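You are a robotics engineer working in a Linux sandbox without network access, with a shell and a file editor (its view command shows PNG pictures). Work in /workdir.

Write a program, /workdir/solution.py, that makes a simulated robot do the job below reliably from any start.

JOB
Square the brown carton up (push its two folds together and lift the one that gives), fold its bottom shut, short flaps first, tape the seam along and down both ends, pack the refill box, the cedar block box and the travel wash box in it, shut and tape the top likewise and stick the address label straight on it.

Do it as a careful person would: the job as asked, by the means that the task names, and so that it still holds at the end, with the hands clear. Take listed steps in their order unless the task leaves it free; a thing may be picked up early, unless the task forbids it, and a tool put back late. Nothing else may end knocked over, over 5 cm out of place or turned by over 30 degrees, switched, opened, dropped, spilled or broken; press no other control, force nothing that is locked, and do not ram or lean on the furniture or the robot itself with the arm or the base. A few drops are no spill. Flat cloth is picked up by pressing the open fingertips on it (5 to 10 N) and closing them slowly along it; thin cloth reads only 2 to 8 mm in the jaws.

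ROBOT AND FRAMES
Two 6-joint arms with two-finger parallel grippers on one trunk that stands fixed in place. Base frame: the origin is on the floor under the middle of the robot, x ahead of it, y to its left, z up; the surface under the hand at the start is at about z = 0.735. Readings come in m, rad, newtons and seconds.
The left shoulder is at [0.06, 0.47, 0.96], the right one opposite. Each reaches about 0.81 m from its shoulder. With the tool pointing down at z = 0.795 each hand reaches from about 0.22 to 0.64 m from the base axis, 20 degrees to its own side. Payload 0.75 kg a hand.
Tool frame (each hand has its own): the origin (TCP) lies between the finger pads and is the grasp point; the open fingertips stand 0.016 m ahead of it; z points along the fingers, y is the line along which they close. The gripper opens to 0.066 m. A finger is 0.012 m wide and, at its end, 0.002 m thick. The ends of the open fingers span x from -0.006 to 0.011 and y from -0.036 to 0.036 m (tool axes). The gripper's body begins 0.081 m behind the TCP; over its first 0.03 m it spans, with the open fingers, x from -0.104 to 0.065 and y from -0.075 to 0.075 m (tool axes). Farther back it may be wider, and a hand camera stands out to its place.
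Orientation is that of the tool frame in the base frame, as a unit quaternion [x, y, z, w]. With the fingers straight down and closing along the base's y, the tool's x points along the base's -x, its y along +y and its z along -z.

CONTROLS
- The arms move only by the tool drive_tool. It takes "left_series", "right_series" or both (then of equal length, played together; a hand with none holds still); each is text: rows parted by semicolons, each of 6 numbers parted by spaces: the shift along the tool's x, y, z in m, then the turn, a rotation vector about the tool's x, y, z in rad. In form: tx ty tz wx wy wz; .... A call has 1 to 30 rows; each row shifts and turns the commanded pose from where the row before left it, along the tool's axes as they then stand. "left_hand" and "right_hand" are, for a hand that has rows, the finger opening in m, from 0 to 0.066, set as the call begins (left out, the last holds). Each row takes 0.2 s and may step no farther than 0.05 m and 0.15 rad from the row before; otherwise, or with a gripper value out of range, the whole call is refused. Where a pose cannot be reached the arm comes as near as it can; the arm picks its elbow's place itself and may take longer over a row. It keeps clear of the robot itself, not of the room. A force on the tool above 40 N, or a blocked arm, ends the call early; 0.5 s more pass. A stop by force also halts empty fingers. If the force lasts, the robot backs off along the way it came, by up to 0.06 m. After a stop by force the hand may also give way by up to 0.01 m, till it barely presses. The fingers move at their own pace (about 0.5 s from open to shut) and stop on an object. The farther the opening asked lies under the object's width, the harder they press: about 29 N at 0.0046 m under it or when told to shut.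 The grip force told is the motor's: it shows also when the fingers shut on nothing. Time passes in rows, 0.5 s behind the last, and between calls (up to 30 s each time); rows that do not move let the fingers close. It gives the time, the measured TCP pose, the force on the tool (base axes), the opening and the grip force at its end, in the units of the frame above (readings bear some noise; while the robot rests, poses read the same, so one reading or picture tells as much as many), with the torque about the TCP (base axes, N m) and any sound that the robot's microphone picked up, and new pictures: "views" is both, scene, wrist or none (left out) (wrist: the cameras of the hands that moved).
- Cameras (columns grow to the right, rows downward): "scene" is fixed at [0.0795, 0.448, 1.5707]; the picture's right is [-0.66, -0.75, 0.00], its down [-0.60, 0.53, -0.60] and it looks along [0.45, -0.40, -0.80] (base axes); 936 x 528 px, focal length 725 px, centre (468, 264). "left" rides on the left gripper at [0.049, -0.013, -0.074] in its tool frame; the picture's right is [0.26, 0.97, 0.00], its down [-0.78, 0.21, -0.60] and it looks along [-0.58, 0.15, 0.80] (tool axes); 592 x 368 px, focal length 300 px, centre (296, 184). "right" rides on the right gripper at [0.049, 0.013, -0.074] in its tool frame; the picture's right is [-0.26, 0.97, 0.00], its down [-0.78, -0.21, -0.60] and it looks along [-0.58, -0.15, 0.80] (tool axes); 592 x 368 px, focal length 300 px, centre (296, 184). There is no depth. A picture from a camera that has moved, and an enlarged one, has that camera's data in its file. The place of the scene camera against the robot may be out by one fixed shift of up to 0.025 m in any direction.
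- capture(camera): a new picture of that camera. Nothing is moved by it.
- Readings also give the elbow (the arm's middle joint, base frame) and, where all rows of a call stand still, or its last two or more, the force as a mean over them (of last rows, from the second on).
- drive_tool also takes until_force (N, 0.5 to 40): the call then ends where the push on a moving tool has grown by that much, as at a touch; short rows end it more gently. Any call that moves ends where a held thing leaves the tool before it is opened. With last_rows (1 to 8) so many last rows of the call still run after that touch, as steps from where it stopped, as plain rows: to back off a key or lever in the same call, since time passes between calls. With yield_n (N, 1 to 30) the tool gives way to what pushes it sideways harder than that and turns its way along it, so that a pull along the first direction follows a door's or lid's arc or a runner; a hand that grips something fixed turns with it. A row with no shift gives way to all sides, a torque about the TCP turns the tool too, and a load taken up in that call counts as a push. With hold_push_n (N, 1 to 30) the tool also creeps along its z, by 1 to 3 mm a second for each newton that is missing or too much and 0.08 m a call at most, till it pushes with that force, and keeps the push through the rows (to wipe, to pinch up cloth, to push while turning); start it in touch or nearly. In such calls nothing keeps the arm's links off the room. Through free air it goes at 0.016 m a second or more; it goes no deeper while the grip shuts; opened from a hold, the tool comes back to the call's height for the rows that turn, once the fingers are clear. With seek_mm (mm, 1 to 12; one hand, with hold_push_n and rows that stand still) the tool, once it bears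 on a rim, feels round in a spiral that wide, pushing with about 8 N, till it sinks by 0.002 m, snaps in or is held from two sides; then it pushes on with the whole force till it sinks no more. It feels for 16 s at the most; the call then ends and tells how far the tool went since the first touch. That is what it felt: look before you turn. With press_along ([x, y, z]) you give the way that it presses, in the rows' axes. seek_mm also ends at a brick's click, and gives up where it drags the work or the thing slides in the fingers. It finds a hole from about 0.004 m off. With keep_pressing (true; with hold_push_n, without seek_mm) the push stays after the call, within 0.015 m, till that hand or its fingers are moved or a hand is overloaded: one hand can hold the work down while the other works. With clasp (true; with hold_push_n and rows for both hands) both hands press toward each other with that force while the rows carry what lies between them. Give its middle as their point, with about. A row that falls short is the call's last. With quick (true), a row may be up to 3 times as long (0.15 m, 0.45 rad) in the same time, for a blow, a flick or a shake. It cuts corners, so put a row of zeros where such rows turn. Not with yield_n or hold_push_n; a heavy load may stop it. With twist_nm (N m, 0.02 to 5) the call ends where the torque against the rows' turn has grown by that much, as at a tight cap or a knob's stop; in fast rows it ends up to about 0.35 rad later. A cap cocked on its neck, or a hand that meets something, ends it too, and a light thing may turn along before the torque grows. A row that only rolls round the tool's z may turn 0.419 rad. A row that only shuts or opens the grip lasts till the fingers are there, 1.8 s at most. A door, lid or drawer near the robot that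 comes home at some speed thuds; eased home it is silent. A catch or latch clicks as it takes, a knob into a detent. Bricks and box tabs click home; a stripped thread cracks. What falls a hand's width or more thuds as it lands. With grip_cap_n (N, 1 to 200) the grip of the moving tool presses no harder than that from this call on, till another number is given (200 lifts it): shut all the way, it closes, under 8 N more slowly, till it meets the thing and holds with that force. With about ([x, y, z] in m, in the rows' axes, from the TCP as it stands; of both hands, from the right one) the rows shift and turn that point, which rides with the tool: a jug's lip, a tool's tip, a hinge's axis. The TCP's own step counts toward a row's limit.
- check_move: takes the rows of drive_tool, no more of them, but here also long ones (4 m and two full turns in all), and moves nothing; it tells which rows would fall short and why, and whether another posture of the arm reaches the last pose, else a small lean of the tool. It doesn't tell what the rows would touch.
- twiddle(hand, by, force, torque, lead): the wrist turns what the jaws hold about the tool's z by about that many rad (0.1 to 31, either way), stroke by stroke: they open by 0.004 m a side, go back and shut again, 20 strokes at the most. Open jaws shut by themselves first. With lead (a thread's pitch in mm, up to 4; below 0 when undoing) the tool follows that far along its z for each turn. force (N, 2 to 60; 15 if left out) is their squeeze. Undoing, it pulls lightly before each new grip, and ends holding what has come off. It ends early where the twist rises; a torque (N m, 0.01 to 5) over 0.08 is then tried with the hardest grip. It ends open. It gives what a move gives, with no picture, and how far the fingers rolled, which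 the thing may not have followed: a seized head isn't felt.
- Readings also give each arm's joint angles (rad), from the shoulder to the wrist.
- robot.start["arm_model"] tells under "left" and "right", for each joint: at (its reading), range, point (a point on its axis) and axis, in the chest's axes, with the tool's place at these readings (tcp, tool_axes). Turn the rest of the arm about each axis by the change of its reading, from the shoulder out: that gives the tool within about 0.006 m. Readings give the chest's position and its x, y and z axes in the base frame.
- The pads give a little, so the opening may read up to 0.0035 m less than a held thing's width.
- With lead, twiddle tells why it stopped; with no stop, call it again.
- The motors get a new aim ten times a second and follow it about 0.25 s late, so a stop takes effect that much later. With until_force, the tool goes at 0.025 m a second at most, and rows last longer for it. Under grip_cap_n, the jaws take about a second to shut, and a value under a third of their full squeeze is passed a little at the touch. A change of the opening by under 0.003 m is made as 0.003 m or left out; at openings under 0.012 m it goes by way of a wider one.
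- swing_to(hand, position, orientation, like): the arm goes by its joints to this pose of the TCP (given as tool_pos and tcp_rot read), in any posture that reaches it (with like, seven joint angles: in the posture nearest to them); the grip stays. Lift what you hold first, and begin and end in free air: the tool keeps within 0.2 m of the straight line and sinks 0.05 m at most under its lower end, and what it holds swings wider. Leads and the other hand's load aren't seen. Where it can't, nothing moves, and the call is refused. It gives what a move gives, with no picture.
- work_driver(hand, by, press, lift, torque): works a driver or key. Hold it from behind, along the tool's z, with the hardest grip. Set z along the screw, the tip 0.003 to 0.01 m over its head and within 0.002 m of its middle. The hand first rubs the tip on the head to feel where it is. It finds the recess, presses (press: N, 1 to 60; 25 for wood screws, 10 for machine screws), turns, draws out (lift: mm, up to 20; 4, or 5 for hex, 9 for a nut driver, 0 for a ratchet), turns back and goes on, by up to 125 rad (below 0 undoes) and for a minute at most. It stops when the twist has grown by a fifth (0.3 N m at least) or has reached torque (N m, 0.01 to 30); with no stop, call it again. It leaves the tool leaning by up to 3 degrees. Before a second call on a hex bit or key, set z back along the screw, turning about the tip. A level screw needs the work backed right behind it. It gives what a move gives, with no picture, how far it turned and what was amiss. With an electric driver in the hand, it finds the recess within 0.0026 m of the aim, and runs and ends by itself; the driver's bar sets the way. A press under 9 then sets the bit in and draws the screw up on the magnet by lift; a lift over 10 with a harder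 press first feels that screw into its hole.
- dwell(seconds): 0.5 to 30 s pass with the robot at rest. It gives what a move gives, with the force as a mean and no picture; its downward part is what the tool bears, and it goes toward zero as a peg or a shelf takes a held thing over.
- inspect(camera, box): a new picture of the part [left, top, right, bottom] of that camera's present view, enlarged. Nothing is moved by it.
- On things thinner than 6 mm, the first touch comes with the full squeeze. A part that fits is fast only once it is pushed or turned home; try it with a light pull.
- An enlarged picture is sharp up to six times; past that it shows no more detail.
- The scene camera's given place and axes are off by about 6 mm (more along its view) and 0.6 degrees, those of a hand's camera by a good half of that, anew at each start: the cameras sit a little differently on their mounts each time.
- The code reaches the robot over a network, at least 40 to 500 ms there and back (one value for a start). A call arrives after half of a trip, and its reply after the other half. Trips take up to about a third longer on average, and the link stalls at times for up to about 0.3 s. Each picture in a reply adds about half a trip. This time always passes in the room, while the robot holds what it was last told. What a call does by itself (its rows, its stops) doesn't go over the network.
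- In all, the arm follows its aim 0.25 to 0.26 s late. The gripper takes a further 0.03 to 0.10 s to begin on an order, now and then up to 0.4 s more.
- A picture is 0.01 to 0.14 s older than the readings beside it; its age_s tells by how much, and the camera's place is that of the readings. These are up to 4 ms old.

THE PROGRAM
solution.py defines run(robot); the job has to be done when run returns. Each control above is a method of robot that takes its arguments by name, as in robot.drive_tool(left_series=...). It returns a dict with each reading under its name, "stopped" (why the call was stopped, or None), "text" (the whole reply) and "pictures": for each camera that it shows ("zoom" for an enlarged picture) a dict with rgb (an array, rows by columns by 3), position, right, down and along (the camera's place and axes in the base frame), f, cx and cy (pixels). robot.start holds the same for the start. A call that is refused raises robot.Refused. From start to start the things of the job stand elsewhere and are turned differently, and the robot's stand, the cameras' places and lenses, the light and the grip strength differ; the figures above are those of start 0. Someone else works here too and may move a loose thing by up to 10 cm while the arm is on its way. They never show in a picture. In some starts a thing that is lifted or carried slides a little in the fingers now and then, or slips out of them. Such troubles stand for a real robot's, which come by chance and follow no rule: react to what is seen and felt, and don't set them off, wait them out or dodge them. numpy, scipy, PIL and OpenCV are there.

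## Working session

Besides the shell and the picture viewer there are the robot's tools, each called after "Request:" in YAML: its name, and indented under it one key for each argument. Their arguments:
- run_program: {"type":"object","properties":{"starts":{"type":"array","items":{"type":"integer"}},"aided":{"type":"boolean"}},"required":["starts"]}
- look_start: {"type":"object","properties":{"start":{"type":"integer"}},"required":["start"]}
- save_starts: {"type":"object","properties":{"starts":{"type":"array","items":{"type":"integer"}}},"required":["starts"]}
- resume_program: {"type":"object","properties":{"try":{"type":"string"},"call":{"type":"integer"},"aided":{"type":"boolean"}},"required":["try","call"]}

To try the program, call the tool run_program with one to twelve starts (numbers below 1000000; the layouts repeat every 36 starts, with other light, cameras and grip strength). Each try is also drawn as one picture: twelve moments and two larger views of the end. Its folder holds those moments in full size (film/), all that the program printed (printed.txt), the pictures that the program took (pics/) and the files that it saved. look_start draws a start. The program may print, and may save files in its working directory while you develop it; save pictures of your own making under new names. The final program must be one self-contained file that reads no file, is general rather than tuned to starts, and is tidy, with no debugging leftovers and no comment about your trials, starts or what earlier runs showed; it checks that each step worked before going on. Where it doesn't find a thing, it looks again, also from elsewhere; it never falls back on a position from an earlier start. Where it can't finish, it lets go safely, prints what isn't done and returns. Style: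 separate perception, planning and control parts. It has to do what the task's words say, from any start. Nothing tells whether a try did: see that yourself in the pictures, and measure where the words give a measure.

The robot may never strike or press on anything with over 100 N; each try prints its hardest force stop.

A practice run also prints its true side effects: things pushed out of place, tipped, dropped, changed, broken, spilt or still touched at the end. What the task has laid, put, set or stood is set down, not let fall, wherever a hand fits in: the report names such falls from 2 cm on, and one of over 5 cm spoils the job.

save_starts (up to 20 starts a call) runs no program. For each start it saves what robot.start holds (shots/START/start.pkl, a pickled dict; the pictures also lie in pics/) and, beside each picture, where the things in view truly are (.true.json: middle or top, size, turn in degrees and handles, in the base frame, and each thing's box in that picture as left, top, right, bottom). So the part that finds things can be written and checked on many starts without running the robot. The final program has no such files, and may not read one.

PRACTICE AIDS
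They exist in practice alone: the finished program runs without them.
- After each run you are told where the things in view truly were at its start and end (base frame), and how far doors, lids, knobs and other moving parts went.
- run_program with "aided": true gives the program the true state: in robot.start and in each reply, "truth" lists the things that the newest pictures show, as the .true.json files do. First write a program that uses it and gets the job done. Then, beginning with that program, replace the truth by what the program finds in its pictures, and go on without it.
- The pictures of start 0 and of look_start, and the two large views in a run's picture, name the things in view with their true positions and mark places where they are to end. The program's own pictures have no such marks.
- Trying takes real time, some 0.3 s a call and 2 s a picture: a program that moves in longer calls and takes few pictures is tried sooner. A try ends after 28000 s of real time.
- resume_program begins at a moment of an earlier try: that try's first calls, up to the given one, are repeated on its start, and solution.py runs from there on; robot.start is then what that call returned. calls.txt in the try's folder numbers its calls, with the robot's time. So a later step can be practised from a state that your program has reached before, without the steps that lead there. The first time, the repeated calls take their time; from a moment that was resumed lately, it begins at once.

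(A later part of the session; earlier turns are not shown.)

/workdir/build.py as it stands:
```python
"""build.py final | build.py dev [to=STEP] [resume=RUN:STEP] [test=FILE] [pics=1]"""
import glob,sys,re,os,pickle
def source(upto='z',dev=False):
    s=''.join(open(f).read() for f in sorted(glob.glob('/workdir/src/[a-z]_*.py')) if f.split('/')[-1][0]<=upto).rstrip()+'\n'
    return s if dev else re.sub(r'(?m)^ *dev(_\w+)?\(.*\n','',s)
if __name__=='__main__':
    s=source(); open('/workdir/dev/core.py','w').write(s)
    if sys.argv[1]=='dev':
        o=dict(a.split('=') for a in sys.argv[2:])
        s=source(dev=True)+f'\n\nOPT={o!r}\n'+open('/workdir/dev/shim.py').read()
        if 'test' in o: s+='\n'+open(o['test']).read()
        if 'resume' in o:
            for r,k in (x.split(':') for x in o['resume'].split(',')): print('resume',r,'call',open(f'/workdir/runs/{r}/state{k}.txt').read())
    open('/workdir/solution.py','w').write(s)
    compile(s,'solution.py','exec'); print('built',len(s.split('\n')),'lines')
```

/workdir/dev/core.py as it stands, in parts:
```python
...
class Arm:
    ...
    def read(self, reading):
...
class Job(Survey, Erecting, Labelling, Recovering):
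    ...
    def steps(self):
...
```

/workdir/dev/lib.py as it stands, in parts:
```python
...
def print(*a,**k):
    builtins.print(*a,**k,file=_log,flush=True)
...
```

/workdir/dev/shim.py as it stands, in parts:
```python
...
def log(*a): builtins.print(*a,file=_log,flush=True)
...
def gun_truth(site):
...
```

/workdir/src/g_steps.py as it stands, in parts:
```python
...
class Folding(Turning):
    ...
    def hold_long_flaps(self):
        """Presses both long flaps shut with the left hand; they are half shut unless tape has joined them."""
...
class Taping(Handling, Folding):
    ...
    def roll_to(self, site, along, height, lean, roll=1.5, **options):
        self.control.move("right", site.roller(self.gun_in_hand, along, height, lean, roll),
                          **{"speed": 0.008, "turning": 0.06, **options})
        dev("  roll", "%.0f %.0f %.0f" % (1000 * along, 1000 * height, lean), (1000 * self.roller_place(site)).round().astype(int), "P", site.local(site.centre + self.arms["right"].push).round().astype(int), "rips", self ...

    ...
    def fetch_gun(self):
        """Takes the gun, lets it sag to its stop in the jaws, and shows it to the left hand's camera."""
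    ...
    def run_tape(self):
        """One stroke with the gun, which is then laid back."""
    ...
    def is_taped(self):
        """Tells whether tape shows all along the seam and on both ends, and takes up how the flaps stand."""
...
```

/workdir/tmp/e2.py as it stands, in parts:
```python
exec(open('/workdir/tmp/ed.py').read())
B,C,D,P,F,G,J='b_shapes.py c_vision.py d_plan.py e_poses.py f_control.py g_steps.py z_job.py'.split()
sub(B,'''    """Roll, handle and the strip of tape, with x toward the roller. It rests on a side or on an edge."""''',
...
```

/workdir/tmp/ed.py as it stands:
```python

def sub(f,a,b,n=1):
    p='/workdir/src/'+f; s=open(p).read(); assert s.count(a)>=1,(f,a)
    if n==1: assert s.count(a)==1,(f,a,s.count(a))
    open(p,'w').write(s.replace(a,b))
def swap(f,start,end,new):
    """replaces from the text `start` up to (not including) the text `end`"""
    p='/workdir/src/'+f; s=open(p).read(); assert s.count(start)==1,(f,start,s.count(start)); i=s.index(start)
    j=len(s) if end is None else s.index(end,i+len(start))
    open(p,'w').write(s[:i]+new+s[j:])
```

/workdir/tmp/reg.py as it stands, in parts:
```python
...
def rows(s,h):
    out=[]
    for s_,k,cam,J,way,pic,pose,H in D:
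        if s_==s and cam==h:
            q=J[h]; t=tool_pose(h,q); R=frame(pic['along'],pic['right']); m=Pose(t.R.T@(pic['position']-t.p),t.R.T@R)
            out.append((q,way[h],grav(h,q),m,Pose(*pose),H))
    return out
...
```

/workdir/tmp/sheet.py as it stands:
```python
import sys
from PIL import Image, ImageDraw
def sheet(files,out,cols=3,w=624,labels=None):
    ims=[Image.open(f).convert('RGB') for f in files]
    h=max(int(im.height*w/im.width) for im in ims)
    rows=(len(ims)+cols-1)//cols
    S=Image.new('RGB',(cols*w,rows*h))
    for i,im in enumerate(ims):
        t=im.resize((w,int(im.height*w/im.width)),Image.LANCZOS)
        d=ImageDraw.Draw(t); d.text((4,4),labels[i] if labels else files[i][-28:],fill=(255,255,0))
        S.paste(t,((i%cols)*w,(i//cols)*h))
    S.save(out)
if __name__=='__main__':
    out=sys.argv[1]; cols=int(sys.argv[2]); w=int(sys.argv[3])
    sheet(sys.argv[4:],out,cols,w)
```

View /workdir/runs/092_start222/film.png

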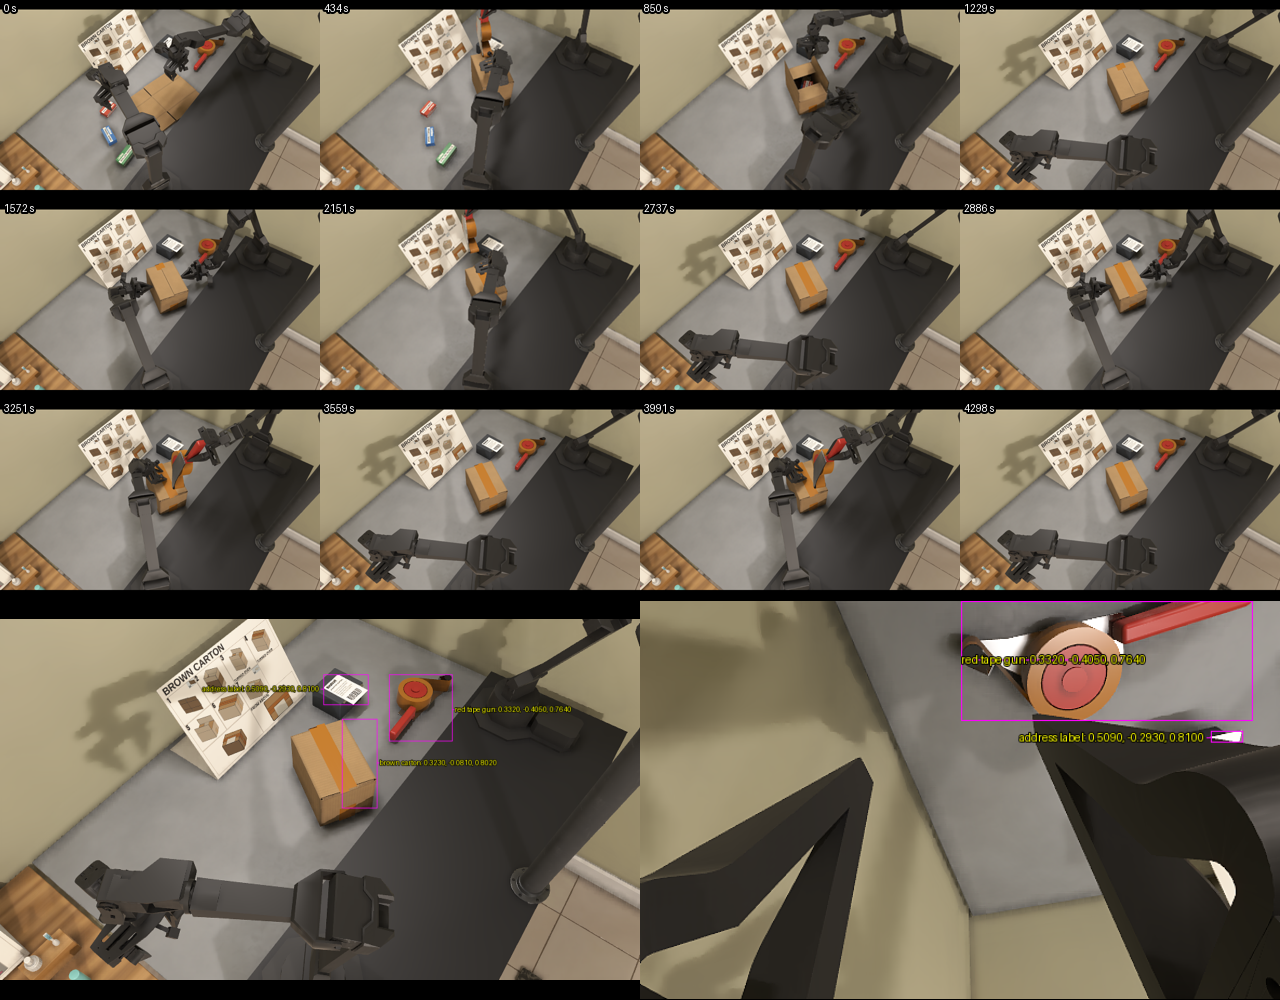

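```bash
cd /workdir && cat tmp/stroke.sh; sed -n 241,303p runs/092_start222/log.txt | cut -c1-150
```

```text
#!/bin/bash
# stroke.sh RUN [N] : N-th tape stroke, compact, three steps per line
awk -v n=${2:-1} '/ gun [0-9]/{g=1} /  roll/{if(g){k++;g=0}} k==n&&/  roll|heard| tape /' runs/$1/log.txt | sed -E 's/^[0-9]+ +roll //; s/rips /r/; s/ +!! [0-9]+ heard://; s/ +$//' | cut -c1-${W:-60} | paste -d'|' - - -
633   see r gun 0.72(3 2 0)
637 gun 21.8 [1.4 0.3 -1.1] 
646   see l none ['carton']
646   see l hel 0.64
646 held gun 1 [0.1 -0.1 -0.7 4.1 -24.0 8.3] [2.3 1.9 2.2 17.1 9.1 30.4] 
649   see l car 0.72(1 1 0) [92 48 92 46 90]
649   see l hel 0.87
649 held gun 2 [-4.3 -0.5 -0.4 7.4 -25.7 3.5] [1.0 1.7 1.8 16.6 8.3 14.9] 
653   see l car 0.94(0 0 0) [92 48 92 46 90]
659   see l car 0.75(2 -1 1) [92 89 91 89 91]
660 held [-15.0 2.4 -2.1] [2.2 -0.8 0.0] C[0.312, -0.075, 0.802] y147 t90 btf=90 ftf=90 ltf=92 rbf=90 rtf=92
660   seam [-0.711 -136.0 -96.4 -36.5 61.2 108.5] [0.532 62.0 61.8] 
661   roll 155 45 18 [155 1 39] P [1 2 0] rips 0  
663   roll 150 -30 32 [155 -1 -28] P [0 0 1] rips 0  
664   roll 94 -30 39 [114 -2 -33] P [-3 -1 2] rips 1  
665   roll 86 -30 39 [113 -2 -35] P [-5 0 1] rips 1  
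666   roll 78 -30 39 [103 -2 -35] P [-4 -1 2] rips 1  
667   roll 70 -30 39 [102 -2 -35] P [-6 -2 1] rips 1  
668   roll 70 -18 39 [102 -2 -25] P [-6 -1 1] rips 1  
669   roll 70 -6 39 [102 -1 -13] P [-6 -3 1] rips 2  
670   roll 70 2 39 [102 -1 -4] P [-6 -1 1] rips 2  
671   roll 70 7 39 [102 -2 0] P [-6 -2 1] rips 2  
672   roll 70 12 39 [102 -2 5] P [-6 -2 1] rips 3  
673   roll 70 17 39 [102 -2 9] P [-6 -3 2] rips 3  
674   roll 70 22 39 [101 -1 14] P [-6 -3 2] rips 3  
675   roll 70 27 39 [99 -1 24] P [-6 -2 1] rips 3  
676   roll 70 32 39 [68 1 35] P [1 -2 2] rips 3  
677   roll 80 32 14 [78 2 32] P [0 -3 1] rips 3  
678   roll 80 9 14 [80 4 14] P [0 -3 1] rips 4  
679   roll 80 11 13 [82 0 12] P [-1 -5 -3] rips 4  
680   roll 80 9 13 [83 0 12] P [0 -4 -3] rips 4  
681   roll 70 9 13 [76 -1 12] P [-1 -2 -4] rips 4  
682   roll 58 9 13 [63 -1 12] P [-1 -3 -4] rips 4  
683   roll 45 9 13 [49 -2 12] P [-1 -4 -3] rips 4  
693   roll 20 8 5 [22 -2 12] P [0 0 -6] rips 4  
694   roll -5 9 -5 [-2 -2 12] P [-1 -5 1] rips 4  
   !! 695 heard: snap
695   roll -30 9 -15 [-26 -1 12] P [-1 0 -7] rips 4  
696   roll -55 9 -25 [-50 -2 11] P [-1 -2 -5] rips 4  
697   roll -75 8 -33 [-70 -3 10] P [-1 -1 -5] rips 4  
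698   roll -83 7 -33 [-78 -2 9] P [-1 0 -6] rips 4  
699   roll -91 7 -33 [-87 -2 9] P [-1 -1 -6] rips 4  
700   roll -99 7 -33 [-95 -1 9] P [-1 -1 -6] rips 4  
701   roll -107 7 -33 [-101 0 9] P [-1 -1 -6] rips 4  
702   roll -115 7 -33 [-111 0 9] P [-1 0 -6] rips 4  
703   roll -123 7 -33 [-127 -3 3] P [0 -1 -3] rips 4  
704   roll -131 7 -33 [-134 -8 -7] P [0 -1 2] rips 4  
705   roll -139 -8 -48 [-139 -4 -11] P [0 0 2] rips 4  
712   roll -139 -8 -68 [-140 -2 -11] P [0 0 2] rips 4  
713   roll -109 -8 -68 [-119 -2 -15] P [2 1 2] rips 4  
714   roll -101 -8 -68 [-118 -2 -14] P [3 0 2] rips 4  
715   roll -93 -8 -68 [-116 -2 -13] P [4 2 1] rips 4  
716   roll -85 -8 -68 [-113 -3 -14] P [6 1 1] rips 4  
717   roll -85 -20 -68 [-111 -2 -23] P [5 -1 1] rips 4  
718   roll -85 -32 -68 [-111 -2 -35] P [5 0 2] rips 4  
719   roll -77 -32 -68 [-106 -3 -44] P [6 0 2] rips 4  
720   roll -77 -44 -68 [-104 -3 -47] P [5 1 2] rips 4  
721   roll -77 -44 -56 [-101 -2 -45] P [5 0 -1] rips 4  
722   roll -77 -44 -48 [-105 -2 -44] P [5 2 -2] rips 4  
723   roll -77 -44 -40 [-106 -1 -40] P [6 0 -4] rips 4  
724   roll -140 -44 -35 [-140 -3 -46] P [0 0 3] rips 4  
725   roll -175 -44 -30 [-171 -1 -46] P [-1 -1 3] rips 4  
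727 tape 4 1 C[0.312, -0.075, 0.802] y147 t90 btf=90 ftf=90 ltf=92 rbf=90 rtf=92
```

```bash
cd /workdir && sed -n 101,162p runs/092_start222/log.txt | cut -c1-150 | grep -v ' see '; echo; sed -n 436,493p runs/092_start222/log.txt | cut -c1-150 | grep -v ' see '
```

```text
258 gun 21.8 [1.6 1.8 1.1] 
268 held gun 1 [6.2 -0.3 -0.9 -6.9 15.3 -3.7] [1.5 2.0 3.1 17.7 19.5 33.6] 
271 held gun 1 [6.2 -0.3 -0.8 -6.4 14.5 -3.8] [1.5 2.0 3.1 17.7 19.4 33.6] 
274 held gun 2 [5.9 -0.3 -2.0 -2.2 7.5 -3.1] [1.2 1.9 2.1 12.7 11.3 27.1] 
287 held [-12.6 3.1 0.1] [0.1 -0.5 0.0] C[0.296, -0.097, 0.876] y-37 t90 bbf=90 btf=1 fbf=90 lbf=91 lw=88 rbf=91
287   seam [-1.44 -167.0 -120.9 -50.4 31.3 57.5] [0.534 60.8 3.0] 
288   roll 155 45 18 [156 0 41] P [0 -1 1] rips 0  
291   roll 150 -30 32 [153 -1 -28] P [-1 0 1] rips 0  
292   roll 94 -30 39 [113 -1 -34] P [-4 -2 2] rips 1  
293   roll 86 -30 39 [110 -2 -34] P [-5 -1 0] rips 1  
294   roll 78 -30 39 [105 -2 -36] P [-6 -1 1] rips 1  
295   roll 78 -18 39 [105 -2 -24] P [-6 -2 1] rips 2  
296   roll 78 -6 39 [105 -1 -13] P [-6 -2 1] rips 2  
297   roll 78 2 39 [105 -1 -5] P [-6 -3 2] rips 3  
298   roll 78 7 39 [105 -2 -1] P [-6 -3 2] rips 3  
299   roll 78 12 39 [105 -2 3] P [-6 -5 3] rips 3  
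300   roll 78 17 39 [104 -1 11] P [-6 -3 1] rips 3  
301   roll 78 22 39 [100 0 19] P [-5 -3 0] rips 4  
302   roll 78 27 39 [75 0 28] P [1 -2 2] rips 4  
303   roll 80 27 14 [78 -2 26] P [0 0 -1] rips 4  
304   roll 80 9 14 [80 0 11] P [0 2 -1] rips 4  
305   roll 80 8 13 [82 -2 9] P [0 -1 -5] rips 5  
306   roll 80 6 13 [82 -2 8] P [0 1 -6] rips 5  
307   roll 70 5 13 [74 -1 8] P [-1 -1 -7] rips 5  
308   roll 58 5 13 [62 -1 7] P [-1 -2 -5] rips 6  
309   roll 45 4 13 [48 -1 7] P [0 -3 -4] rips 7  
319   roll 20 4 5 [20 -3 7] P [0 -3 -4] rips 8  
320   roll -5 4 -5 [-3 -1 7] P [0 -3 -2] rips 10  
321   roll -30 4 -15 [-27 -1 6] P [-1 -5 0] rips 11  
322   roll -55 3 -25 [-52 -3 5] P [-1 0 -5] rips 12  
323   roll -75 2 -33 [-72 -2 4] P [-1 -2 -3] rips 13  
324   roll -83 1 -33 [-80 -2 4] P [-1 0 -4] rips 14  
325   roll -91 1 -33 [-89 -2 4] P [-1 -1 -4] rips 14  
326   roll -99 1 -33 [-96 -2 4] P [0 -2 -5] rips 14  
327   roll -107 1 -33 [-104 -2 4] P [0 -2 -5] rips 15  
328   roll -115 1 -33 [-114 -2 4] P [0 -2 -6] rips 15  
329   roll -123 1 -33 [-130 -8 -9] P [0 1 1] rips 15  
330   roll -131 -14 -48 [-134 -5 -14] P [0 0 3] rips 15  
337   roll -131 -14 -68 [-134 -3 -14] P [0 0 3] rips 15  
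338   roll -101 -14 -68 [-117 -5 -20] P [3 2 2] rips 15  
339   roll -93 -14 -68 [-114 -6 -20] P [4 2 2] rips 16  
340   roll -85 -14 -68 [-110 -6 -22] P [5 2 2] rips 16  
341   roll -85 -26 -68 [-109 -4 -29] P [5 1 2] rips 17  
342   roll -77 -26 -68 [-103 -6 -37] P [6 3 1] rips 17  
343   roll -77 -38 -68 [-102 -6 -47] P [6 1 2] rips 17  
344   roll -77 -50 -68 [-102 -6 -53] P [5 2 2] rips 17  
345   roll -77 -50 -56 [-98 -6 -54] P [5 2 0] rips 17  
346   roll -77 -50 -48 [-103 -5 -51] P [5 2 -2] rips 17  
347   roll -77 -50 -40 [-105 -5 -47] P [6 2 -3] rips 17  
348   roll -140 -50 -35 [-142 -5 -49] P [0 1 2] rips 17  
349   roll -175 -50 -30 [-176 -5 -49] P [0 1 2] rips 17  
   !! 350 heard: snap
351 tape 17 1 C[0.298, -0.095, 0.876] y-37 t90 bbf=90 btf=2 fbf=90 lbf=91 lw=88 rbf=91

1040 clasp [1.7 82.1 110.7] [-0.6 -76.4 110.9] C[0.317, -0.078, 0.802] y147 t90 bbf=90 btf=90 ftf=90 ltf=92 lw=88 rtf=92
   !! 1044 right hand out of reach, approached as far as the arm can: row 5 (row 5: the arm can't take that pose from this posture; short by 0.007 m a
1058 gun 21.6 [-0.6 -1.0 1.0] 
1067 held gun 1 [-0.3 0.1 -2.3 0.5 3.2 19.6] [1.2 1.9 1.8 16.9 8.3 30.3] 
1070 held gun 2 [-1.3 -0.3 -2.0 1.0 1.8 7.3] [0.9 1.5 1.6 16.4 7.2 13.2] 
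1082 held [-17.9 0.8 -1.8] [3.3 -2.2 0.0] C[0.317, -0.069, 0.802] y147 t90 btf=90 ftf=90 ltf=92 lw=88 rbf=90 rtf=92
1082   seam [-0.804 -100.4 -54.3 -32.2 69.0 107.6] [0.53 63.1 67.7] 
1083   roll 155 45 18 [158 -1 39] P [0 2 0] rips 0  
1086   roll 150 -30 32 [152 2 -25] P [0 -1 0] rips 0  
1087   roll 94 -30 39 [115 0 -33] P [-4 -2 2] rips 1  
1088   roll 86 -30 39 [115 0 -32] P [-5 -2 1] rips 1  
1089   roll 86 -18 39 [109 -1 -21] P [-4 0 0] rips 2  
1090   roll 78 -18 39 [109 0 -19] P [-6 0 -1] rips 2  
1091   roll 78 -6 39 [107 -1 -10] P [-5 0 0] rips 2  
1092   roll 78 2 39 [106 -1 -2] P [-5 -1 0] rips 3  
1093   roll 78 7 39 [105 -1 2] P [-5 -2 1] rips 3  
1094   roll 78 12 39 [105 -1 7] P [-5 -2 1] rips 3  
1095   roll 78 17 39 [105 -1 11] P [-5 -2 1] rips 3  
1096   roll 78 22 39 [99 1 24] P [-4 -1 -1] rips 4  
1097   roll 78 27 39 [74 1 29] P [1 -2 2] rips 4  
1098   roll 80 27 14 [80 1 28] P [0 -3 0] rips 4  
1099   roll 80 9 14 [79 2 14] P [0 -2 0] rips 4  
1100   roll 80 11 13 [81 0 11] P [0 -2 -6] rips 5  
1101   roll 80 8 13 [82 0 11] P [-1 -4 -4] rips 5  
1102   roll 70 8 13 [74 -1 10] P [-1 -1 -6] rips 6  
1103   roll 58 7 13 [61 -2 10] P [0 1 -7] rips 6  
1104   roll 45 7 13 [49 -1 10] P [-1 -2 -4] rips 7  
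1114   roll 20 7 5 [22 -3 9] P [0 -2 -5] rips 9  
1115   roll -5 6 -5 [-5 -4 10] P [0 -2 -2] rips 10  
1116   roll -30 7 -15 [-27 -2 10] P [-1 -6 0] rips 11  
1117   roll -55 7 -25 [-54 -1 9] P [-1 -3 -2] rips 12  
1118   roll -75 6 -33 [-75 0 9] P [0 -2 -4] rips 14  
1119   roll -83 6 -33 [-81 -1 8] P [-1 -2 -3] rips 14  
1120   roll -91 6 -33 [-90 -1 8] P [0 -2 -4] rips 14  
1121   roll -99 6 -33 [-98 -1 8] P [0 -2 -4] rips 15  
1122   roll -107 6 -33 [-105 -1 8] P [0 -2 -4] rips 15  
1123   roll -115 6 -33 [-113 -2 8] P [0 -2 -4] rips 15  
1124   roll -123 6 -33 [-131 -8 -4] P [1 -2 1] rips 15  
1125   roll -131 -9 -48 [-135 -2 -10] P [0 -1 4] rips 15  
1132   roll -131 -9 -68 [-135 -3 -10] P [0 1 3] rips 15  
1133   roll -101 -9 -68 [-120 -4 -16] P [4 1 2] rips 15  
1134   roll -93 -9 -68 [-115 -3 -15] P [4 1 2] rips 15  
1135   roll -85 -9 -68 [-110 -3 -16] P [5 2 2] rips 15  
1136   roll -77 -9 -68 [-106 -2 -16] P [5 1 3] rips 15  
1137   roll -77 -21 -68 [-106 -1 -24] P [5 1 2] rips 15  
1138   roll -77 -33 -68 [-106 -1 -35] P [5 1 2] rips 15  
1139   roll -77 -45 -68 [-106 -1 -47] P [5 2 2] rips 15  
   !! 1140 heard: snap
1140   roll -77 -45 -56 [-101 -3 -51] P [5 1 1] rips 15  
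1142 tape 15 1 C[0.317, -0.069, 0.802] y147 t90 btf=90 ftf=90 rbf=90 rtf=92
```

```bash
cd /workdir && cat > tmp/strokes.py <<'E'
import sys,re,glob,numpy as np
for d in sorted(sum((glob.glob('/workdir/runs/'+a+'*') for a in sys.argv[1:]),[])):
    L=open(d+'/log.txt').read().split('\n'); rows=[];hg='';snaps=[];held=''
    for i,l in enumerate(L):
        m=re.match(r'\d+ held gun (\d) (\[.*?\])',l)
        if m: hg=m.group(1)+m.group(2)
        m=re.match(r'\d+ held (\[.*?\]) (\[.*?\])',l)
        if m: rows=[];snaps=[];held=m.group(2)
        m=re.match(r'(\d+) +roll (-?\d+) (-?\d+) (-?\d+) \[(.*?)\] P \[(.*?)\] rips (\d+)(.*)',l)
        if m: rows.append([*map(int,m.group(2,3,4)),*map(int,m.group(5).split()),*map(int,m.group(6).split()),int(m.group(7))])
        if 'heard' in l and 'snap' in l: snaps.append(len(rows))
        m=re.match(r'(\d+) tape (\d+) (\d+)',l)
        if m and rows:
            r=np.array(rows); far=r[r[:,2]==39]; top=r[(r[:,2]<=13)&(r[:,2]>=-33)&(r[:,0]>-110)]; near=r[r[:,2]==-68]
            t=[x for x in L[i:i+14] if ' taped ' in x][:2]; t=np.array([list(map(int,x.split()[4:17])) for x in t]).max(0) if t else []
            print(d[-3:],m.group(1).rjust(4),hg.ljust(38),'far',far[-2,0],far[-2,9],'| top z',top[0,5],top[-1,5],'P%.1f'%top[:,8].mean(),top[-1,9]-far[-1,9],'| near',near[0,:2],near[-1,[0,3,4,5]],r[-1,9]-top[-1,9],'snap',[tuple(r[min(k,len(r)-1),:3].tolist()) for k in snaps],''.join('#' if v>60 else '.' for v in t))
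E
python3 tmp/strokes.py 092_start | grep -v '^222 [12][0-9][0-9][0-9]'
```

```text
216  386 2[4.9 0.1 -4.3 1.9 48.1 5.9]           far 78 4 | top z 12 10 P-8.6 11 | near [-131   -7] [ -93 -120   -3  -47] 2 snap [(-93, -43, -48)] #############
216  841 2[-2.1 0.3 -1.5 -1.9 27.8 2.7]         far 78 3 | top z 13 10 P-5.1 10 | near [-139   -7] [ -85 -112   -4  -45] 3 snap [(-85, -43, -68), (-85, -43, -48)] #############
221  358 2[2.7 -0.8 -1.0 3.6 2.3 -5.7]          far 86 4 | top z 9 4 P-5.6 10 | near [-139  -13] [ -85 -114   -5  -54] 3 snap [(-85, -49, -48)] #############
221  738 2[-3.3 -1.0 -1.6 -0.6 -1.7 -2.7]       far 86 3 | top z 13 9 P-5.6 11 | near [-139   -9] [ -85 -119   -2  -54] 5 snap [(-85, -45, -68), (-85, -45, -56), (-85, -45, -56)] #############
222  351 2[5.9 -0.3 -2.0 -2.2 7.5 -3.1]         far 78 4 | top z 9 4 P-4.2 11 | near [-131  -14] [ -77 -102   -6  -53] 2 snap [(-175, -50, -30)] #############
222  727 2[-4.3 -0.5 -0.4 7.4 -25.7 3.5]        far 70 3 | top z 12 9 P-4.5 1 | near [-139   -8] [ -77 -104   -3  -47] 0 snap [(-30, 9, -15)] ..........###
222  967 2[-0.9 -1.0 -1.5 5.3 -6.4 5.0]         far 70 2 | top z 12 6 P-5.8 1 | near [-131  -11] [ -77 -105   -3  -53] 0 snap [(80, 10, 13), (-30, 8, -15)] ..........###
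225  365 2[2.5 -0.6 -2.5 -0.2 26.8 -28.8]       far 78 4 | top z 13 7 P-6.6 10 | near [-131  -11] [-101 -126   -4  -49] 3 snap [(-101, -47, -48)] #############
225  736 2[1.7 -0.1 -3.9 0.6 41.9 -11.1]        far 86 4 | top z 10 7 P-3.9 11 | near [-139  -11] [ -93 -122   -4  -50] 5 snap [(-93, -47, -56), (-93, -47, -56)] #############
227  404 2[5.5 -0.3 -5.6 -7.9 98.0 -23.3]       far 78 3 | top z 23 8 P-5.9 0 | near [-139   -7] [ -85 -121    4  -49] 3 snap [(-5, 15, -5), (-85, -43, -48)] 
227  589 2[1.4 -1.0 0.4 -2.2 -0.7 -13.3]        far 78 4 | top z 10 7 P-6.3 10 | near [-131  -11] [ -93 -122   -2  -50] 2 snap [(-93, -47, -48)] #############
227  960 2[-2.7 -0.2 -1.9 4.1 8.0 3.0]          far 86 3 | top z 12 12 P-5.5 11 | near [-139   -6] [ -93 -122   -3  -42] 5 snap [(-93, -42, -56), (-93, -42, -56)] #############
228  383 2[-3.1 -1.2 -1.9 2.7 23.0 -0.1]        far 86 4 | top z 13 12 P-2.2 6 | near [-131   -6] [-101 -125   -6  -41] 4 snap [(-99, 9, -33), (-101, -42, -48)] ###...#######
228  522 2[-2.0 -1.8 -3.5 6.3 28.9 -23.7]       far 78 4 | top z 14 9 P-6.2 11 | near [-131   -9] [-101 -128   -1  -47] 3 snap [(-101, -45, -48)] ######....###
228  656 2[-4.6 -1.3 -2.8 6.8 26.0 9.6]         far 78 3 | top z 13 14 P-8.0 10 | near [-123   -4] [ -93 -126   -1  -45] 2 snap [(-93, -40, -48)] #############
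228 1035 2[-3.9 -1.4 -1.4 6.6 4.0 -18.5]        far 86 4 | top z 12 9 P-6.6 11 | near [-139   -9] [ -93 -126   -2  -46] 3 snap [(-93, -45, -48)] #############
230  386 2[0.2 -0.6 1.0 15.7 -3.6 13.5]         far 78 5 | top z 10 7 P-5.6 11 | near [-131  -10] [ -85 -112   -3  -51] 2 snap [(-175, -46, -30)] #############
230  795 2[-2.3 -0.2 1.0 2.3 -4.2 9.3]          far 78 4 | top z 18 15 P-2.6 10 | near [-131   -2] [ -85 -113    0  -38] 1 snap [(-85, -38, -48)] .############
230  932 2[-1.0 0.0 -0.0 3.0 4.6 5.0]           far 78 3 | top z 12 8 P-4.4 11 | near [-131   -9] [ -85 -113   -3  -46] 4 snap [(-85, -45, -56), (-85, -45, -56)] #############
231  406 2[1.4 -0.9 -0.5 -4.2 27.1 7.9]         far 86 4 | top z 11 8 P-5.9 11 | near [-139  -10] [ -93 -119   -4  -48] 3 snap [(-93, -46, -48)] #############
231  826 2[-2.4 -0.5 -0.5 3.2 25.6 -12.8]       far 78 5 | top z 14 8 P-5.0 9 | near [-139   -9] [ -93 -125   -2  -43] 3 snap [(-93, -45, -48)] #############
232  425 2[1.1 -0.7 -0.2 5.5 -24.5 1.8]         far 78 3 | top z 13 10 P-5.9 11 | near [-131   -8] [-69 -96  -3 -51] 0 snap [(-140, -44, -35)] .############
232  600 2[1.8 -0.3 -1.9 0.4 -10.2 3.6]         far 78 4 | top z 10 9 P-7.4 11 | near [-131   -8] [-69 -97  -1 -46] 2 snap [(-69, -44, -48)] #############
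232 1044 2[3.4 -0.4 -1.4 5.3 6.9 -12.4]         far 70 4 | top z 10 6 P-5.4 11 | near [-131  -12] [ -69 -105   -1  -55] 0 snap [(-69, -48, -48)] .############
232 1190 2[3.8 -0.4 0.0 3.0 -3.8 0.6]           far 70 3 | top z 10 8 P-6.6 10 | near [-131  -10] [ -69 -102    0  -48] 0 snap [(-69, -46, -48)] .############
232 1344 2[1.7 -0.3 0.0 4.1 -23.1 6.0]          far 70 3 | top z 10 9 P-6.6 2 | near [-123   -8] [ -69 -101   -1  -46] 0 snap [(-30, 7, -15)] .############
232 1543 2[2.0 -0.6 -1.6 11.2 -2.1 -8.0]        far 78 4 | top z 11 5 P-5.6 11 | near [-139  -12] [ -85 -113   -3  -53] 3 snap [(-85, -48, -68), (-175, -48, -30)] #############
233  425 2[1.7 -0.1 0.3 -0.7 -8.8 7.8]          far 86 4 | top z 11 8 P-5.5 11 | near [-131  -10] [ -85 -115   -3  -48] 2 snap [(-85, -46, -48)] #############
233  826 2[-1.9 -0.6 -0.1 3.5 -9.9 5.5]         far 78 4 | top z 12 9 P-6.0 11 | near [-131   -9] [ -93 -123   -3  -42] 3 snap [(-93, -45, -48)] #############
236  323 2[1.0 -0.3 -2.5 -3.9 4.1 6.3]          far 78 3 | top z 10 8 P-5.7 11 | near [-131  -10] [ -85 -113   -2  -46] 2 snap [(-85, -46, -48)] #############
236  714 2[3.5 -0.0 -0.5 8.7 -0.1 3.0]          far 70 4 | top z 10 6 P-7.1 10 | near [-131  -11] [ -77 -107   -2  -50] 1 snap [(-77, -47, -48)] #############
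238  349 2[1.3 -0.8 -2.2 3.6 14.9 -2.8]         far 86 4 | top z 12 7 P-5.6 11 | near [-131  -11] [ -93 -120   -3  -49] 3 snap [(-93, -47, -48)] #############
238  759 2[-0.2 0.4 -2.9 -2.1 21.6 -13.0]       far 86 4 | top z 12 5 P-6.8 11 | near [-139  -12] [ -93 -122   -3  -50] 3 snap [(-93, -48, -48)] #############
```

```bash
cd /workdir && grep -h -m1 ' squeeze ' runs/092_start*/log.txt | cut -c1-50; for r in runs/092_start*; do echo $r $(grep -h ' label ' $r/log.txt | grep -v '===' | head -1 | cut -c1-60); done; python3 - <<'E'
exec(open('tmp/ed.py').read())
sub('g_steps.py','''"rips", self.control.sounds.count("rip"), gun_truth(site))''','''"rips", self.control.sounds.count("rip"), "w", self.arms["right"].opening, "%.0f" % self.arms["right"].squeeze, gun_truth(site))''')
E
cat > tmp/t_stroke.py <<'E'
def test(job,steps):
    def stroke():
        job.fetch_gun(); job.hold_long_flaps(); job.run_tape(); job.is_taped()
    return steps[:11]+[('stroke',stroke)]*2
E
python3 build.py dev resume=092_start222:10,092_start232:10 gun=1 tries=1 test=tmp/t_stroke.py
```

```text
221 squeeze 16.3 3.7 16.6 2.7 C[0.31, -0.098, 0.87
190 squeeze 16.9 3.2 16.7 4.2 C[0.299, -0.094, 0.8
181 squeeze 17.0 3.5 17.0 2.8 C[0.302, -0.092, 0.8
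200 squeeze 15.8 3.4 15.8 3.1 C[0.305, -0.095, 0.8
183 squeeze 15.2 3.9 15.2 3.4 C[0.31, -0.102, 0.87
187 squeeze 15.4 3.8 14.5 3.9 C[0.303, -0.094, 0.8
212 squeeze 14.3 3.5 15.1 3.2 C[0.303, -0.095, 0.8
183 squeeze 14.7 3.4 15.5 4.2 C[0.311, -0.087, 0.8
215 squeeze 15.4 3.9 15.8 3.6 C[0.301, -0.091, 0.8
228 squeeze 15.7 4.4 15.4 4.3 C[0.309, -0.097, 0.8
155 squeeze 15.0 3.7 16.3 2.2 C[0.304, -0.095, 0.8
190 squeeze 16.9 3.9 15.8 4.4 C[0.309, -0.089, 0.8
runs/092_start216 880 label 32 1 0 0.3 22.7
runs/092_start221 782 label 36 -1 0 0.0 30.8
runs/092_start222
runs/092_start225 781 label 28 1 0 0.0 32.8
runs/092_start227 1000 label 36 1 0 0.0 33.3
runs/092_start228 1076 label 32 1 0 0.0 33.6
runs/092_start230 973 label 36 1 0 0.2 25.5
runs/092_start231 869 label 32 1 0 0.0 32.9
runs/092_start232 1589 label 36 1 0 0.1 27
runs/092_start233 866 label 16 1 0 0.0 32.7
runs/092_start236 752 label 28 1 0 0.0 27.1
runs/092_start238 799 label 32 1 0 0.0 32.9
resume 092_start222 call 630
resume 092_start232 call 914
built 3105 lines
```

Request:
resume_program:
  try: "092_start222"
  call: 630
  aided: true

```text
start 222: the program ran to its end; ended at 1235 s after 232 calls; force stops 0; side effects: none; picture: runs/093_start222/film.png
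truly, at the start (base frame, m): brown carton middle [0.354, 0.109, 0.737], turned -103.0 degrees; refill box middle [0.293, 0.401, 0.755], turned -87.0 degrees; brown carton inside top [0.296, 0.123, 0.813], turned -103.0 degrees; cedar block box middle [0.543, 0.263, 0.75], turned 95.0 degrees; travel wash box middle [0.43, 0.377, 0.752], turned 159.0 degrees; address label middle [0.509, -0.293, 0.81], turned -91.0 degrees; brown carton back wall middle [0.319, -0.037, 0.746], turned to 178.0 degrees (shut 90.0, open 0.0); brown carton back bottom flap middle [0.218, -0.013, 0.746], turned to 0.0 degrees (shut 90.0, open 0.0); brown carton front bottom flap middle [0.252, 0.133, 0.737], turned to 0.0 degrees (shut 90.0, open 0.0); brown carton left wall middle [0.362, 0.144, 0.743], turned to 2.0 degrees (shut 90.0, open 0.0); brown carton left bottom flap middle [0.264, 0.166, 0.743], turned to 0.0 degrees (shut 90.0, open 0.0); brown carton back top flap middle [0.42, -0.06, 0.746], turned to 0.0 degrees (shut 90.0, open 0.0); brown carton front top flap middle [0.455, 0.086, 0.737], turned to 0.0 degrees (shut 90.0, open 0.0); brown carton left top flap middle [0.459, 0.121, 0.743], turned to 0.0 degrees (shut 90.0, open 0.0)
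truly, at the end (base frame, m): brown carton middle [0.31, -0.104, 0.802], turned 151.0 degrees; refill box middle [0.314, 0.004, 0.763], turned -59.0 degrees; cedar block box middle [0.34, -0.047, 0.795], turned 120.0 degrees; travel wash box middle [0.383, -0.083, 0.76], turned 121.0 degrees; address label middle [0.509, -0.293, 0.81], turned -91.0 degrees; red tape gun middle [0.335, -0.397, 0.764], turned -88.0 degrees
truly, parts that move: brown carton back wall turns from 90 (shut) to 0 (open) degrees: 178 at the start, 45 to 178 on the way, 92.5 at the end; brown carton back bottom flap turns from 90 (shut) to 0 (open) degrees: 0 at the start, -8.8 to 90.3 on the way, 90 at the end; brown carton front bottom flap turns from 90 (shut) to 0 (open) degrees: 0 at the start, -2.9 to 90.4 on the way, 90 at the end; brown carton left wall turns from 90 (shut) to 0 (open) degrees: 2 at the start, 2 to 135 on the way, 87.5 at the end; brown carton left bottom flap turns from 90 (shut) to 0 (open) degrees: 0 at the start, 0 to 159.1 on the way, 89.7 at the end; brown carton back top flap turns from 90 (shut) to 0 (open) degrees: 0 at the start, -1.9 to 90.4 on the way, 53.3 at the end; brown carton front top flap turns from 90 (shut) to 0 (open) degrees: 0 at the start, -6.8 to 90.4 on the way, 50 at the end; brown carton left top flap turns from 90 (shut) to 0 (open) degrees: 0 at the start, 0 to 157.1 on the way, 91.6 at the end
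TROUBLE step 12 call 848 the carton is no longer on the work spot
FAILED 12 stroke the carton is no longer on the work spot
```

```bash
cd /workdir && grep -vE ' see ' runs/093_start222/log.txt | cut -c1-170
```

```text
637 gun 21.8 [1.5 1.1 -1.5] 
646 held gun 1 [0.8 -0.1 -0.3 4.6 -29.5 10.2] [2.4 1.9 2.2 18.0 8.9 29.8] 
649 held gun 2 [-0.7 -0.8 0.1 6.2 -29.1 6.8] [1.1 1.7 1.7 17.1 8.0 16.5] 
661 held [-14.4 2.3 -2.0] [2.7 -1.6 0.0] C[0.312, -0.075, 0.802] y147 t90 btf=90 ftf=90 ltf=92 rbf=90 rtf=92
661   seam [-0.717 -138.9 -101.1 -44.9 67.5 99.4] [0.524 63.1 63.6] 
663   roll 155 45 18 [159 1 39] P [0 2 1] rips 0 w 21.8 23 | gam 18 roll 3 tilt 93 roller (162 -5 38) c(-3 0 -1)  
667   roll 150 -30 32 [152 0 -27] P [0 -1 1] rips 0 w 21.8 23 | gam 32 roll 2 tilt 92 roller (152 -5 -27) c(-3 0 -1)  
669   roll 94 -30 39 [112 1 -34] P [-3 -3 2] rips 1 w 22.7 23 | gam 33 roll 2 tilt 92 roller (124 -6 -45) c(-3 0 -1)  
671   roll 86 -30 39 [104 0 -33] P [-4 -3 1] rips 1 w 23.3 23 | gam 31 roll 2 tilt 93 roller (122 -8 -51) c(-3 0 -1)  
673   roll 78 -30 39 [103 0 -33] P [-5 -2 0] rips 1 w 23.5 23 | gam 30 roll 3 tilt 93 roller (123 -8 -52) c(-3 0 -1)  
675   roll 70 -30 39 [101 -1 -34] P [-6 -3 1] rips 1 w 23.7 23 | gam 29 roll 3 tilt 94 roller (123 -10 -55) c(-3 0 -1)  
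677   roll 70 -18 39 [99 -1 -23] P [-6 -4 1] rips 1 w 23.9 23 | gam 28 roll 3 tilt 94 roller (124 -9 -45) c(-3 0 -1)  
679   roll 70 -6 39 [99 -1 -11] P [-6 -3 1] rips 1 w 23.9 23 | gam 28 roll 3 tilt 94 roller (124 -9 -35) c(-3 0 -1)  
681   roll 70 2 39 [99 -1 -4] P [-6 -4 2] rips 1 w 23.9 24 | gam 29 roll 3 tilt 94 roller (122 -10 -25) c(-3 0 -1)  
683   roll 70 7 39 [99 -1 1] P [-6 -2 1] rips 1 w 23.9 23 | gam 29 roll 2 tilt 94 roller (123 -11 -20) c(-3 0 -1)  
685   roll 70 12 39 [99 -1 6] P [-6 -3 1] rips 1 w 23.9 23 | gam 28 roll 2 tilt 94 roller (123 -11 -17) c(-3 0 -1)  
687   roll 70 17 39 [99 -1 11] P [-5 -1 1] rips 1 w 23.9 23 | gam 28 roll 2 tilt 94 roller (123 -11 -12) c(-3 0 -1)  
689   roll 70 22 39 [98 -1 18] P [-5 -1 0] rips 1 w 24.1 23 | gam 29 roll 2 tilt 94 roller (122 -10 -2) c(-3 0 -1)  
691   roll 70 27 39 [78 0 31] P [-2 -1 -1] rips 1 w 23.5 23 | gam 33 roll 2 tilt 94 roller (83 -3 14) c(-3 0 -1)  
693   roll 80 27 14 [78 -1 28] P [0 2 -2] rips 1 w 22.3 23 | gam 13 roll 1 tilt 91 roller (87 -6 23) c(-3 0 -1)  
   !! 694 heard: snap, rip
695   roll 80 9 14 [78 2 11] P [0 -3 0] rips 2 w 21.8 23 | gam 14 roll -0 tilt 90 roller (81 -11 9) c(-3 0 -1)  
697   roll 80 8 13 [80 -1 10] P [0 -3 -4] rips 2 w 21.8 23 | gam 14 roll -1 tilt 90 roller (79 -15 9) c(-3 0 -1)  
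699   roll 80 7 13 [80 -1 9] P [0 -3 -4] rips 2 w 21.8 23 | gam 14 roll -0 tilt 90 roller (79 -13 9) c(-3 0 -1)  
701   roll 70 6 13 [73 -1 9] P [-1 -3 -4] rips 2 w 21.8 22 | gam 13 roll -1 tilt 90 roller (72 -15 8) c(-3 0 -1)  
703   roll 58 6 13 [59 -1 9] P [0 -4 -2] rips 2 w 21.8 22 | gam 14 roll -1 tilt 90 roller (57 -16 9) c(-3 0 -1)  
705   roll 45 6 13 [47 -1 8] P [0 -5 -2] rips 2 w 21.8 23 | gam 14 roll -0 tilt 90 roller (43 -13 10) c(-3 0 -1)  
717   roll 20 5 5 [21 -2 8] P [0 -4 -2] rips 2 w 21.8 23 | gam 7 roll -2 tilt 89 roller (16 -18 9) c(-3 0 -1) btf=89 
719   roll -5 5 -5 [-5 -3 9] P [0 -5 0] rips 2 w 21.8 23 | gam -3 roll -1 tilt 88 roller (-10 -16 9) c(-3 0 -1) btf=89 
   !! 720 heard: snap
721   roll -30 6 -15 [-28 -3 9] P [0 1 -6] rips 2 w 21.6 22 | gam -14 roll -1 tilt 88 roller (-29 -16 9) c(-3 0 -1) btf=89 
723   roll -55 6 -25 [-53 -4 8] P [-1 0 -4] rips 2 w 21.6 22 | gam -26 roll -2 tilt 88 roller (-48 -18 9) c(-3 0 -1) btf=89 
725   roll -75 5 -33 [-72 -4 6] P [-1 0 -5] rips 2 w 21.8 23 | gam -34 roll -2 tilt 88 roller (-65 -18 10) c(-3 0 -1) btf=89 
727   roll -83 3 -33 [-78 -3 4] P [-1 1 -6] rips 2 w 22.1 23 | gam -36 roll -2 tilt 88 roller (-68 -16 10) c(-3 0 -1) btf=89 
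729   roll -91 3 -33 [-88 -3 5] P [-1 1 -6] rips 2 w 21.8 23 | gam -36 roll -2 tilt 88 roller (-78 -15 9) c(-3 0 -1) btf=89 
731   roll -99 3 -33 [-95 -3 4] P [-1 1 -6] rips 2 w 21.8 23 | gam -35 roll -3 tilt 88 roller (-86 -17 9) c(-3 0 -1) btf=89 
733   roll -107 3 -33 [-103 -2 4] P [-1 0 -6] rips 2 w 22.1 23 | gam -36 roll -2 tilt 87 roller (-93 -16 10) c(-3 0 -1) btf=89 
735   roll -115 3 -33 [-111 -2 4] P [-1 0 -6] rips 2 w 22.1 23 | gam -36 roll -2 tilt 87 roller (-100 -15 10) c(-3 0 -1) btf=89 
737   roll -123 3 -33 [-126 -4 0] P [0 0 -4] rips 2 w 22.1 23 | gam -31 roll -3 tilt 86 roller (-132 -22 -6) c(-3 0 0) ftf=60 
739   roll -131 3 -33 [-136 -11 -11] P [0 1 1] rips 2 w 21.6 22 | gam -32 roll -4 tilt 86 roller (-136 -26 -10) c(-3 0 0) ftf=53 
741   roll -139 -12 -48 [-141 -6 -17] P [0 1 3] rips 2 w 21.6 22 | gam -47 roll 2 tilt 90 roller (-140 -20 -16) c(-3 0 0) ftf=53 
750   roll -139 -12 -68 [-140 -3 -14] P [0 1 2] rips 2 w 21.6 23 | gam -67 roll 7 tilt 91 roller (-138 -18 -13) c(-5 -28 0) ftf=53 
752   roll -109 -12 -68 [-118 -3 -20] P [2 0 2] rips 3 w 23.3 23 | gam -59 roll 3 tilt 94 roller (-130 -32 -41) c(-4 -28 0) ftf=53 
754   roll -101 -12 -68 [-117 -3 -18] P [3 1 2] rips 3 w 23.3 23 | gam -59 roll 3 tilt 94 roller (-129 -34 -41) c(-4 -28 0) ftf=53 
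756   roll -93 -12 -68 [-116 -4 -19] P [5 1 2] rips 4 w 23.7 23 | gam -57 roll 4 tilt 95 roller (-130 -36 -44) c(-4 -28 0) ftf=53 
758   roll -85 -12 -68 [-112 -5 -19] P [6 1 2] rips 4 w 24.4 23 | gam -56 roll 3 tilt 96 roller (-130 -40 -48) c(-4 -28 0) ftf=53 
760   roll -85 -24 -68 [-110 -5 -28] P [5 2 1] rips 4 w 24.8 22 | gam -56 roll 2 tilt 97 roller (-129 -44 -58) c(-4 -28 0) ftf=53 
762   roll -77 -24 -68 [-107 -6 -35] P [6 4 1] rips 4 w 25.4 23 | gam -53 roll 1 tilt 98 roller (-131 -48 -70) c(-4 -28 0) ftf=53 
   !! 763 heard: snap, rip
764   roll -77 -36 -68 [-106 -5 -42] P [6 2 2] rips 5 w 25.4 23 | gam -53 roll 1 tilt 98 roller (-130 -48 -77) c(-4 -28 0) ftf=53 
766   roll -77 -48 -68 [-106 -5 -53] P [6 2 2] rips 5 w 25.6 23 | gam -53 roll 1 tilt 98 roller (-131 -49 -88) c(-4 -28 0) ftf=53 
768   roll -77 -48 -56 [-104 -3 -53] P [6 1 -1] rips 5 w 26.0 23 | gam -41 roll -3 tilt 96 roller (-139 -53 -84) c(-4 -28 0) ftf=51 
770   roll -77 -48 -48 [-118 -5 -52] P [8 4 -4] rips 5 w 26.0 23 | gam -32 roll -2 tilt 94 roller (-157 -52 -77) c(-4 -28 0) ftf=50 
772   roll -77 -48 -40 [-121 -7 -54] P [9 5 -6] rips 5 w 26.0 23 | gam -25 roll -2 tilt 93 roller (-161 -52 -73) c(5 -25 3) ftf=53 
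774   roll -140 -48 -35 [-140 -6 -49] P [0 2 3] rips 5 w 22.9 23 | gam -28 roll 0 tilt 94 roller (-159 -35 -61) c(5 -25 3) ftf=50 
776   roll -175 -48 -30 [-169 -3 -48] P [-1 0 2] rips 5 w 22.3 23 | gam -25 roll 6 tilt 97 roller (-182 -12 -57) c(5 -25 3) ftf=50 
   !! 777 heard: snap
778 tape 5 4 C[0.311, -0.103, 0.802] y151 t90 btf=90 ftf=50 ltf=92 lw=88 rbf=90 rtf=92
796 taped 80 71.4 -9 -9 -9 -9 3 113 89 59 -60 9 6 -96 1 
803 taped 50.8 54.4 224 -34 -5 -4 134 69 59 100 6 9 7 -7 -9 
810 taped 80 68.8 -9 -9 -9 -9 -9 -9 10 -22 -86 9 5 -84 -1 
817 taped 50.5 64.5 221 -31 -4 -4 24 92 56 152 8 8 12 -3 -9 
=== 11 stroke done: call 820 t 1161 cpu 8
829 gun 21.8 [0.7 1.8 0.6] 
838 held gun 1 [1.7 -0.4 -1.6 3.1 0.4 5.4] [1.3 1.9 1.5 16.9 5.7 27.8] 
841 held gun 2 [1.1 -0.4 -1.3 4.6 -0.2 3.8] [0.9 1.5 1.4 16.5 5.1 13.2] 
TROUBLE 848 step 12 the carton is no longer on the work spot ['stroke', 'hold_long_flaps', 'site_on_spot']
862   after C[0.31, -0.104, 0.802] y151 t90 []
FAILED 12 stroke the carton is no longer on the work spot
```

```bash
cd /workdir && ls runs/093_start222/pics | grep -v json | tr '\n' ' ' | cut -c1-1500; ls runs/093_start222/fits; grep -n "cams" dev/shim.py | cut -c1-100; ls runs | tr '\n' ' ' | cut -c1-3000
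```

```text
689_right.png 703_left.png 706_left.png 710_left.png 717_left.png 718_scene.png 720_scene.png 724_scene.png 726_scene.png 728_scene.png 730_scene.png 732_scene.png 734_scene.png 736_scene.png 738_scene.png 740_scene.png 742_scene.png 744_scene.png 746_scene.png 748_scene.png 750_scene.png 752_scene.png 754_scene.png 756_scene.png 758_scene.png 760_scene.png 762_scene.png 774_scene.png 776_scene.png 778_scene.png 780_scene.png 782_scene.png 784_scene.png 786_scene.png 788_scene.png 790_scene.png 792_scene.png 794_scene.png 796_scene.png 798_scene.png 807_scene.png 809_scene.png 811_scene.png 813_scene.png 815_scene.png 817_scene.png 819_scene.png 821_scene.png 823_scene.png 825_scene.png 827_scene.png 829_scene.png 831_scene.png 833_scene.png 835_scene.png 846_right.png 850_right.png 853_right.png 857_left.png 860_left.png 865_right.png 868_right.png 872_left.png 875_left.png 878_left.png 881_right.png 896_left.png 899_left.png 904_left.png 918_right.png 921_scene.png 
0633_right.jpg
0646_left.jpg
0649_left.jpg
0653_left.jpg
0660_left.jpg
0789_right.jpg
0793_right.jpg
0796_right.jpg
0800_left.jpg
0803_left.jpg
0807_right.jpg
0810_right.jpg
0814_left.jpg
0817_left.jpg
0820_left.jpg
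0823_right.jpg
0838_left.jpg
0841_left.jpg
0845_left.jpg
0859_right.jpg
53:    if 'cams' in OPT: SPY.capture(camera='right')
002_start1 004_start5 005_start2 005_start4 006_start12 007_start26 008_start26 008_start3 009_start26 010_start26 011_start26 012_start26 013_start26 014_start26 015_start26 016_start26 017_start26 018_start26 019_start26 020_start26 021_start26 022_start26 023_start26 024_start26 025_start26 026_start26 027_start26 028_start26 029_start26 030_start26 031_start26 032_start26 033_start26 034_start26 035_start26 036_start26 037_start26 038_start26 039_start26 040_start26 041_start26 042_start26 043_start26 044_start26 045_start26 046_start26 047_start26 048_start26 049_start26 050_start26 051_start26 052_start26 053_start26 054_start26 055_start26 056_start26 057_start26 058_start26 059_start26 060_start26 061_start26 062_start26 063_start26 064_start26 065_start26 066_start26 067_start26 068_start26 069_start26 070_start26 071_start26 072_start26 073_start26 074_start26 075_start26 076_start26 077_start12 077_start21 077_start3 077_start30 078_start0 078_start26 078_start3 078_start4 079_start4 080_start0 080_start26 080_start3 081_start3 082_start3 083_start3 084_start26 085_start0 086_start0 086_start12 086_start21 086_start26 086_start30 086_start5 087_start5 088_start26 089_start5 090_start1 090_start10 090_start13 090_start18 090_start19 090_start2 090_start21 090_start25 090_start3 090_start4 090_start7 090_start8 091_start101 091_start114 091_start127 091_start140 092_start216 092_start221 092_start222 092_start225 092_start227 092_start228 092_start230 092_start231 092_start232 092_start233 092_start236 092_start238 093_start222 
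```

```bash
cd /workdir
P=runs/093_start222/pics; python3 tmp/sheet.py tmp/s1.png 2 640 $P/853_right.png $P/860_left.png $P/703_left.png $P/706_left.png $P/717_left.png $P/754_scene.png
```

```text
(no output)
```

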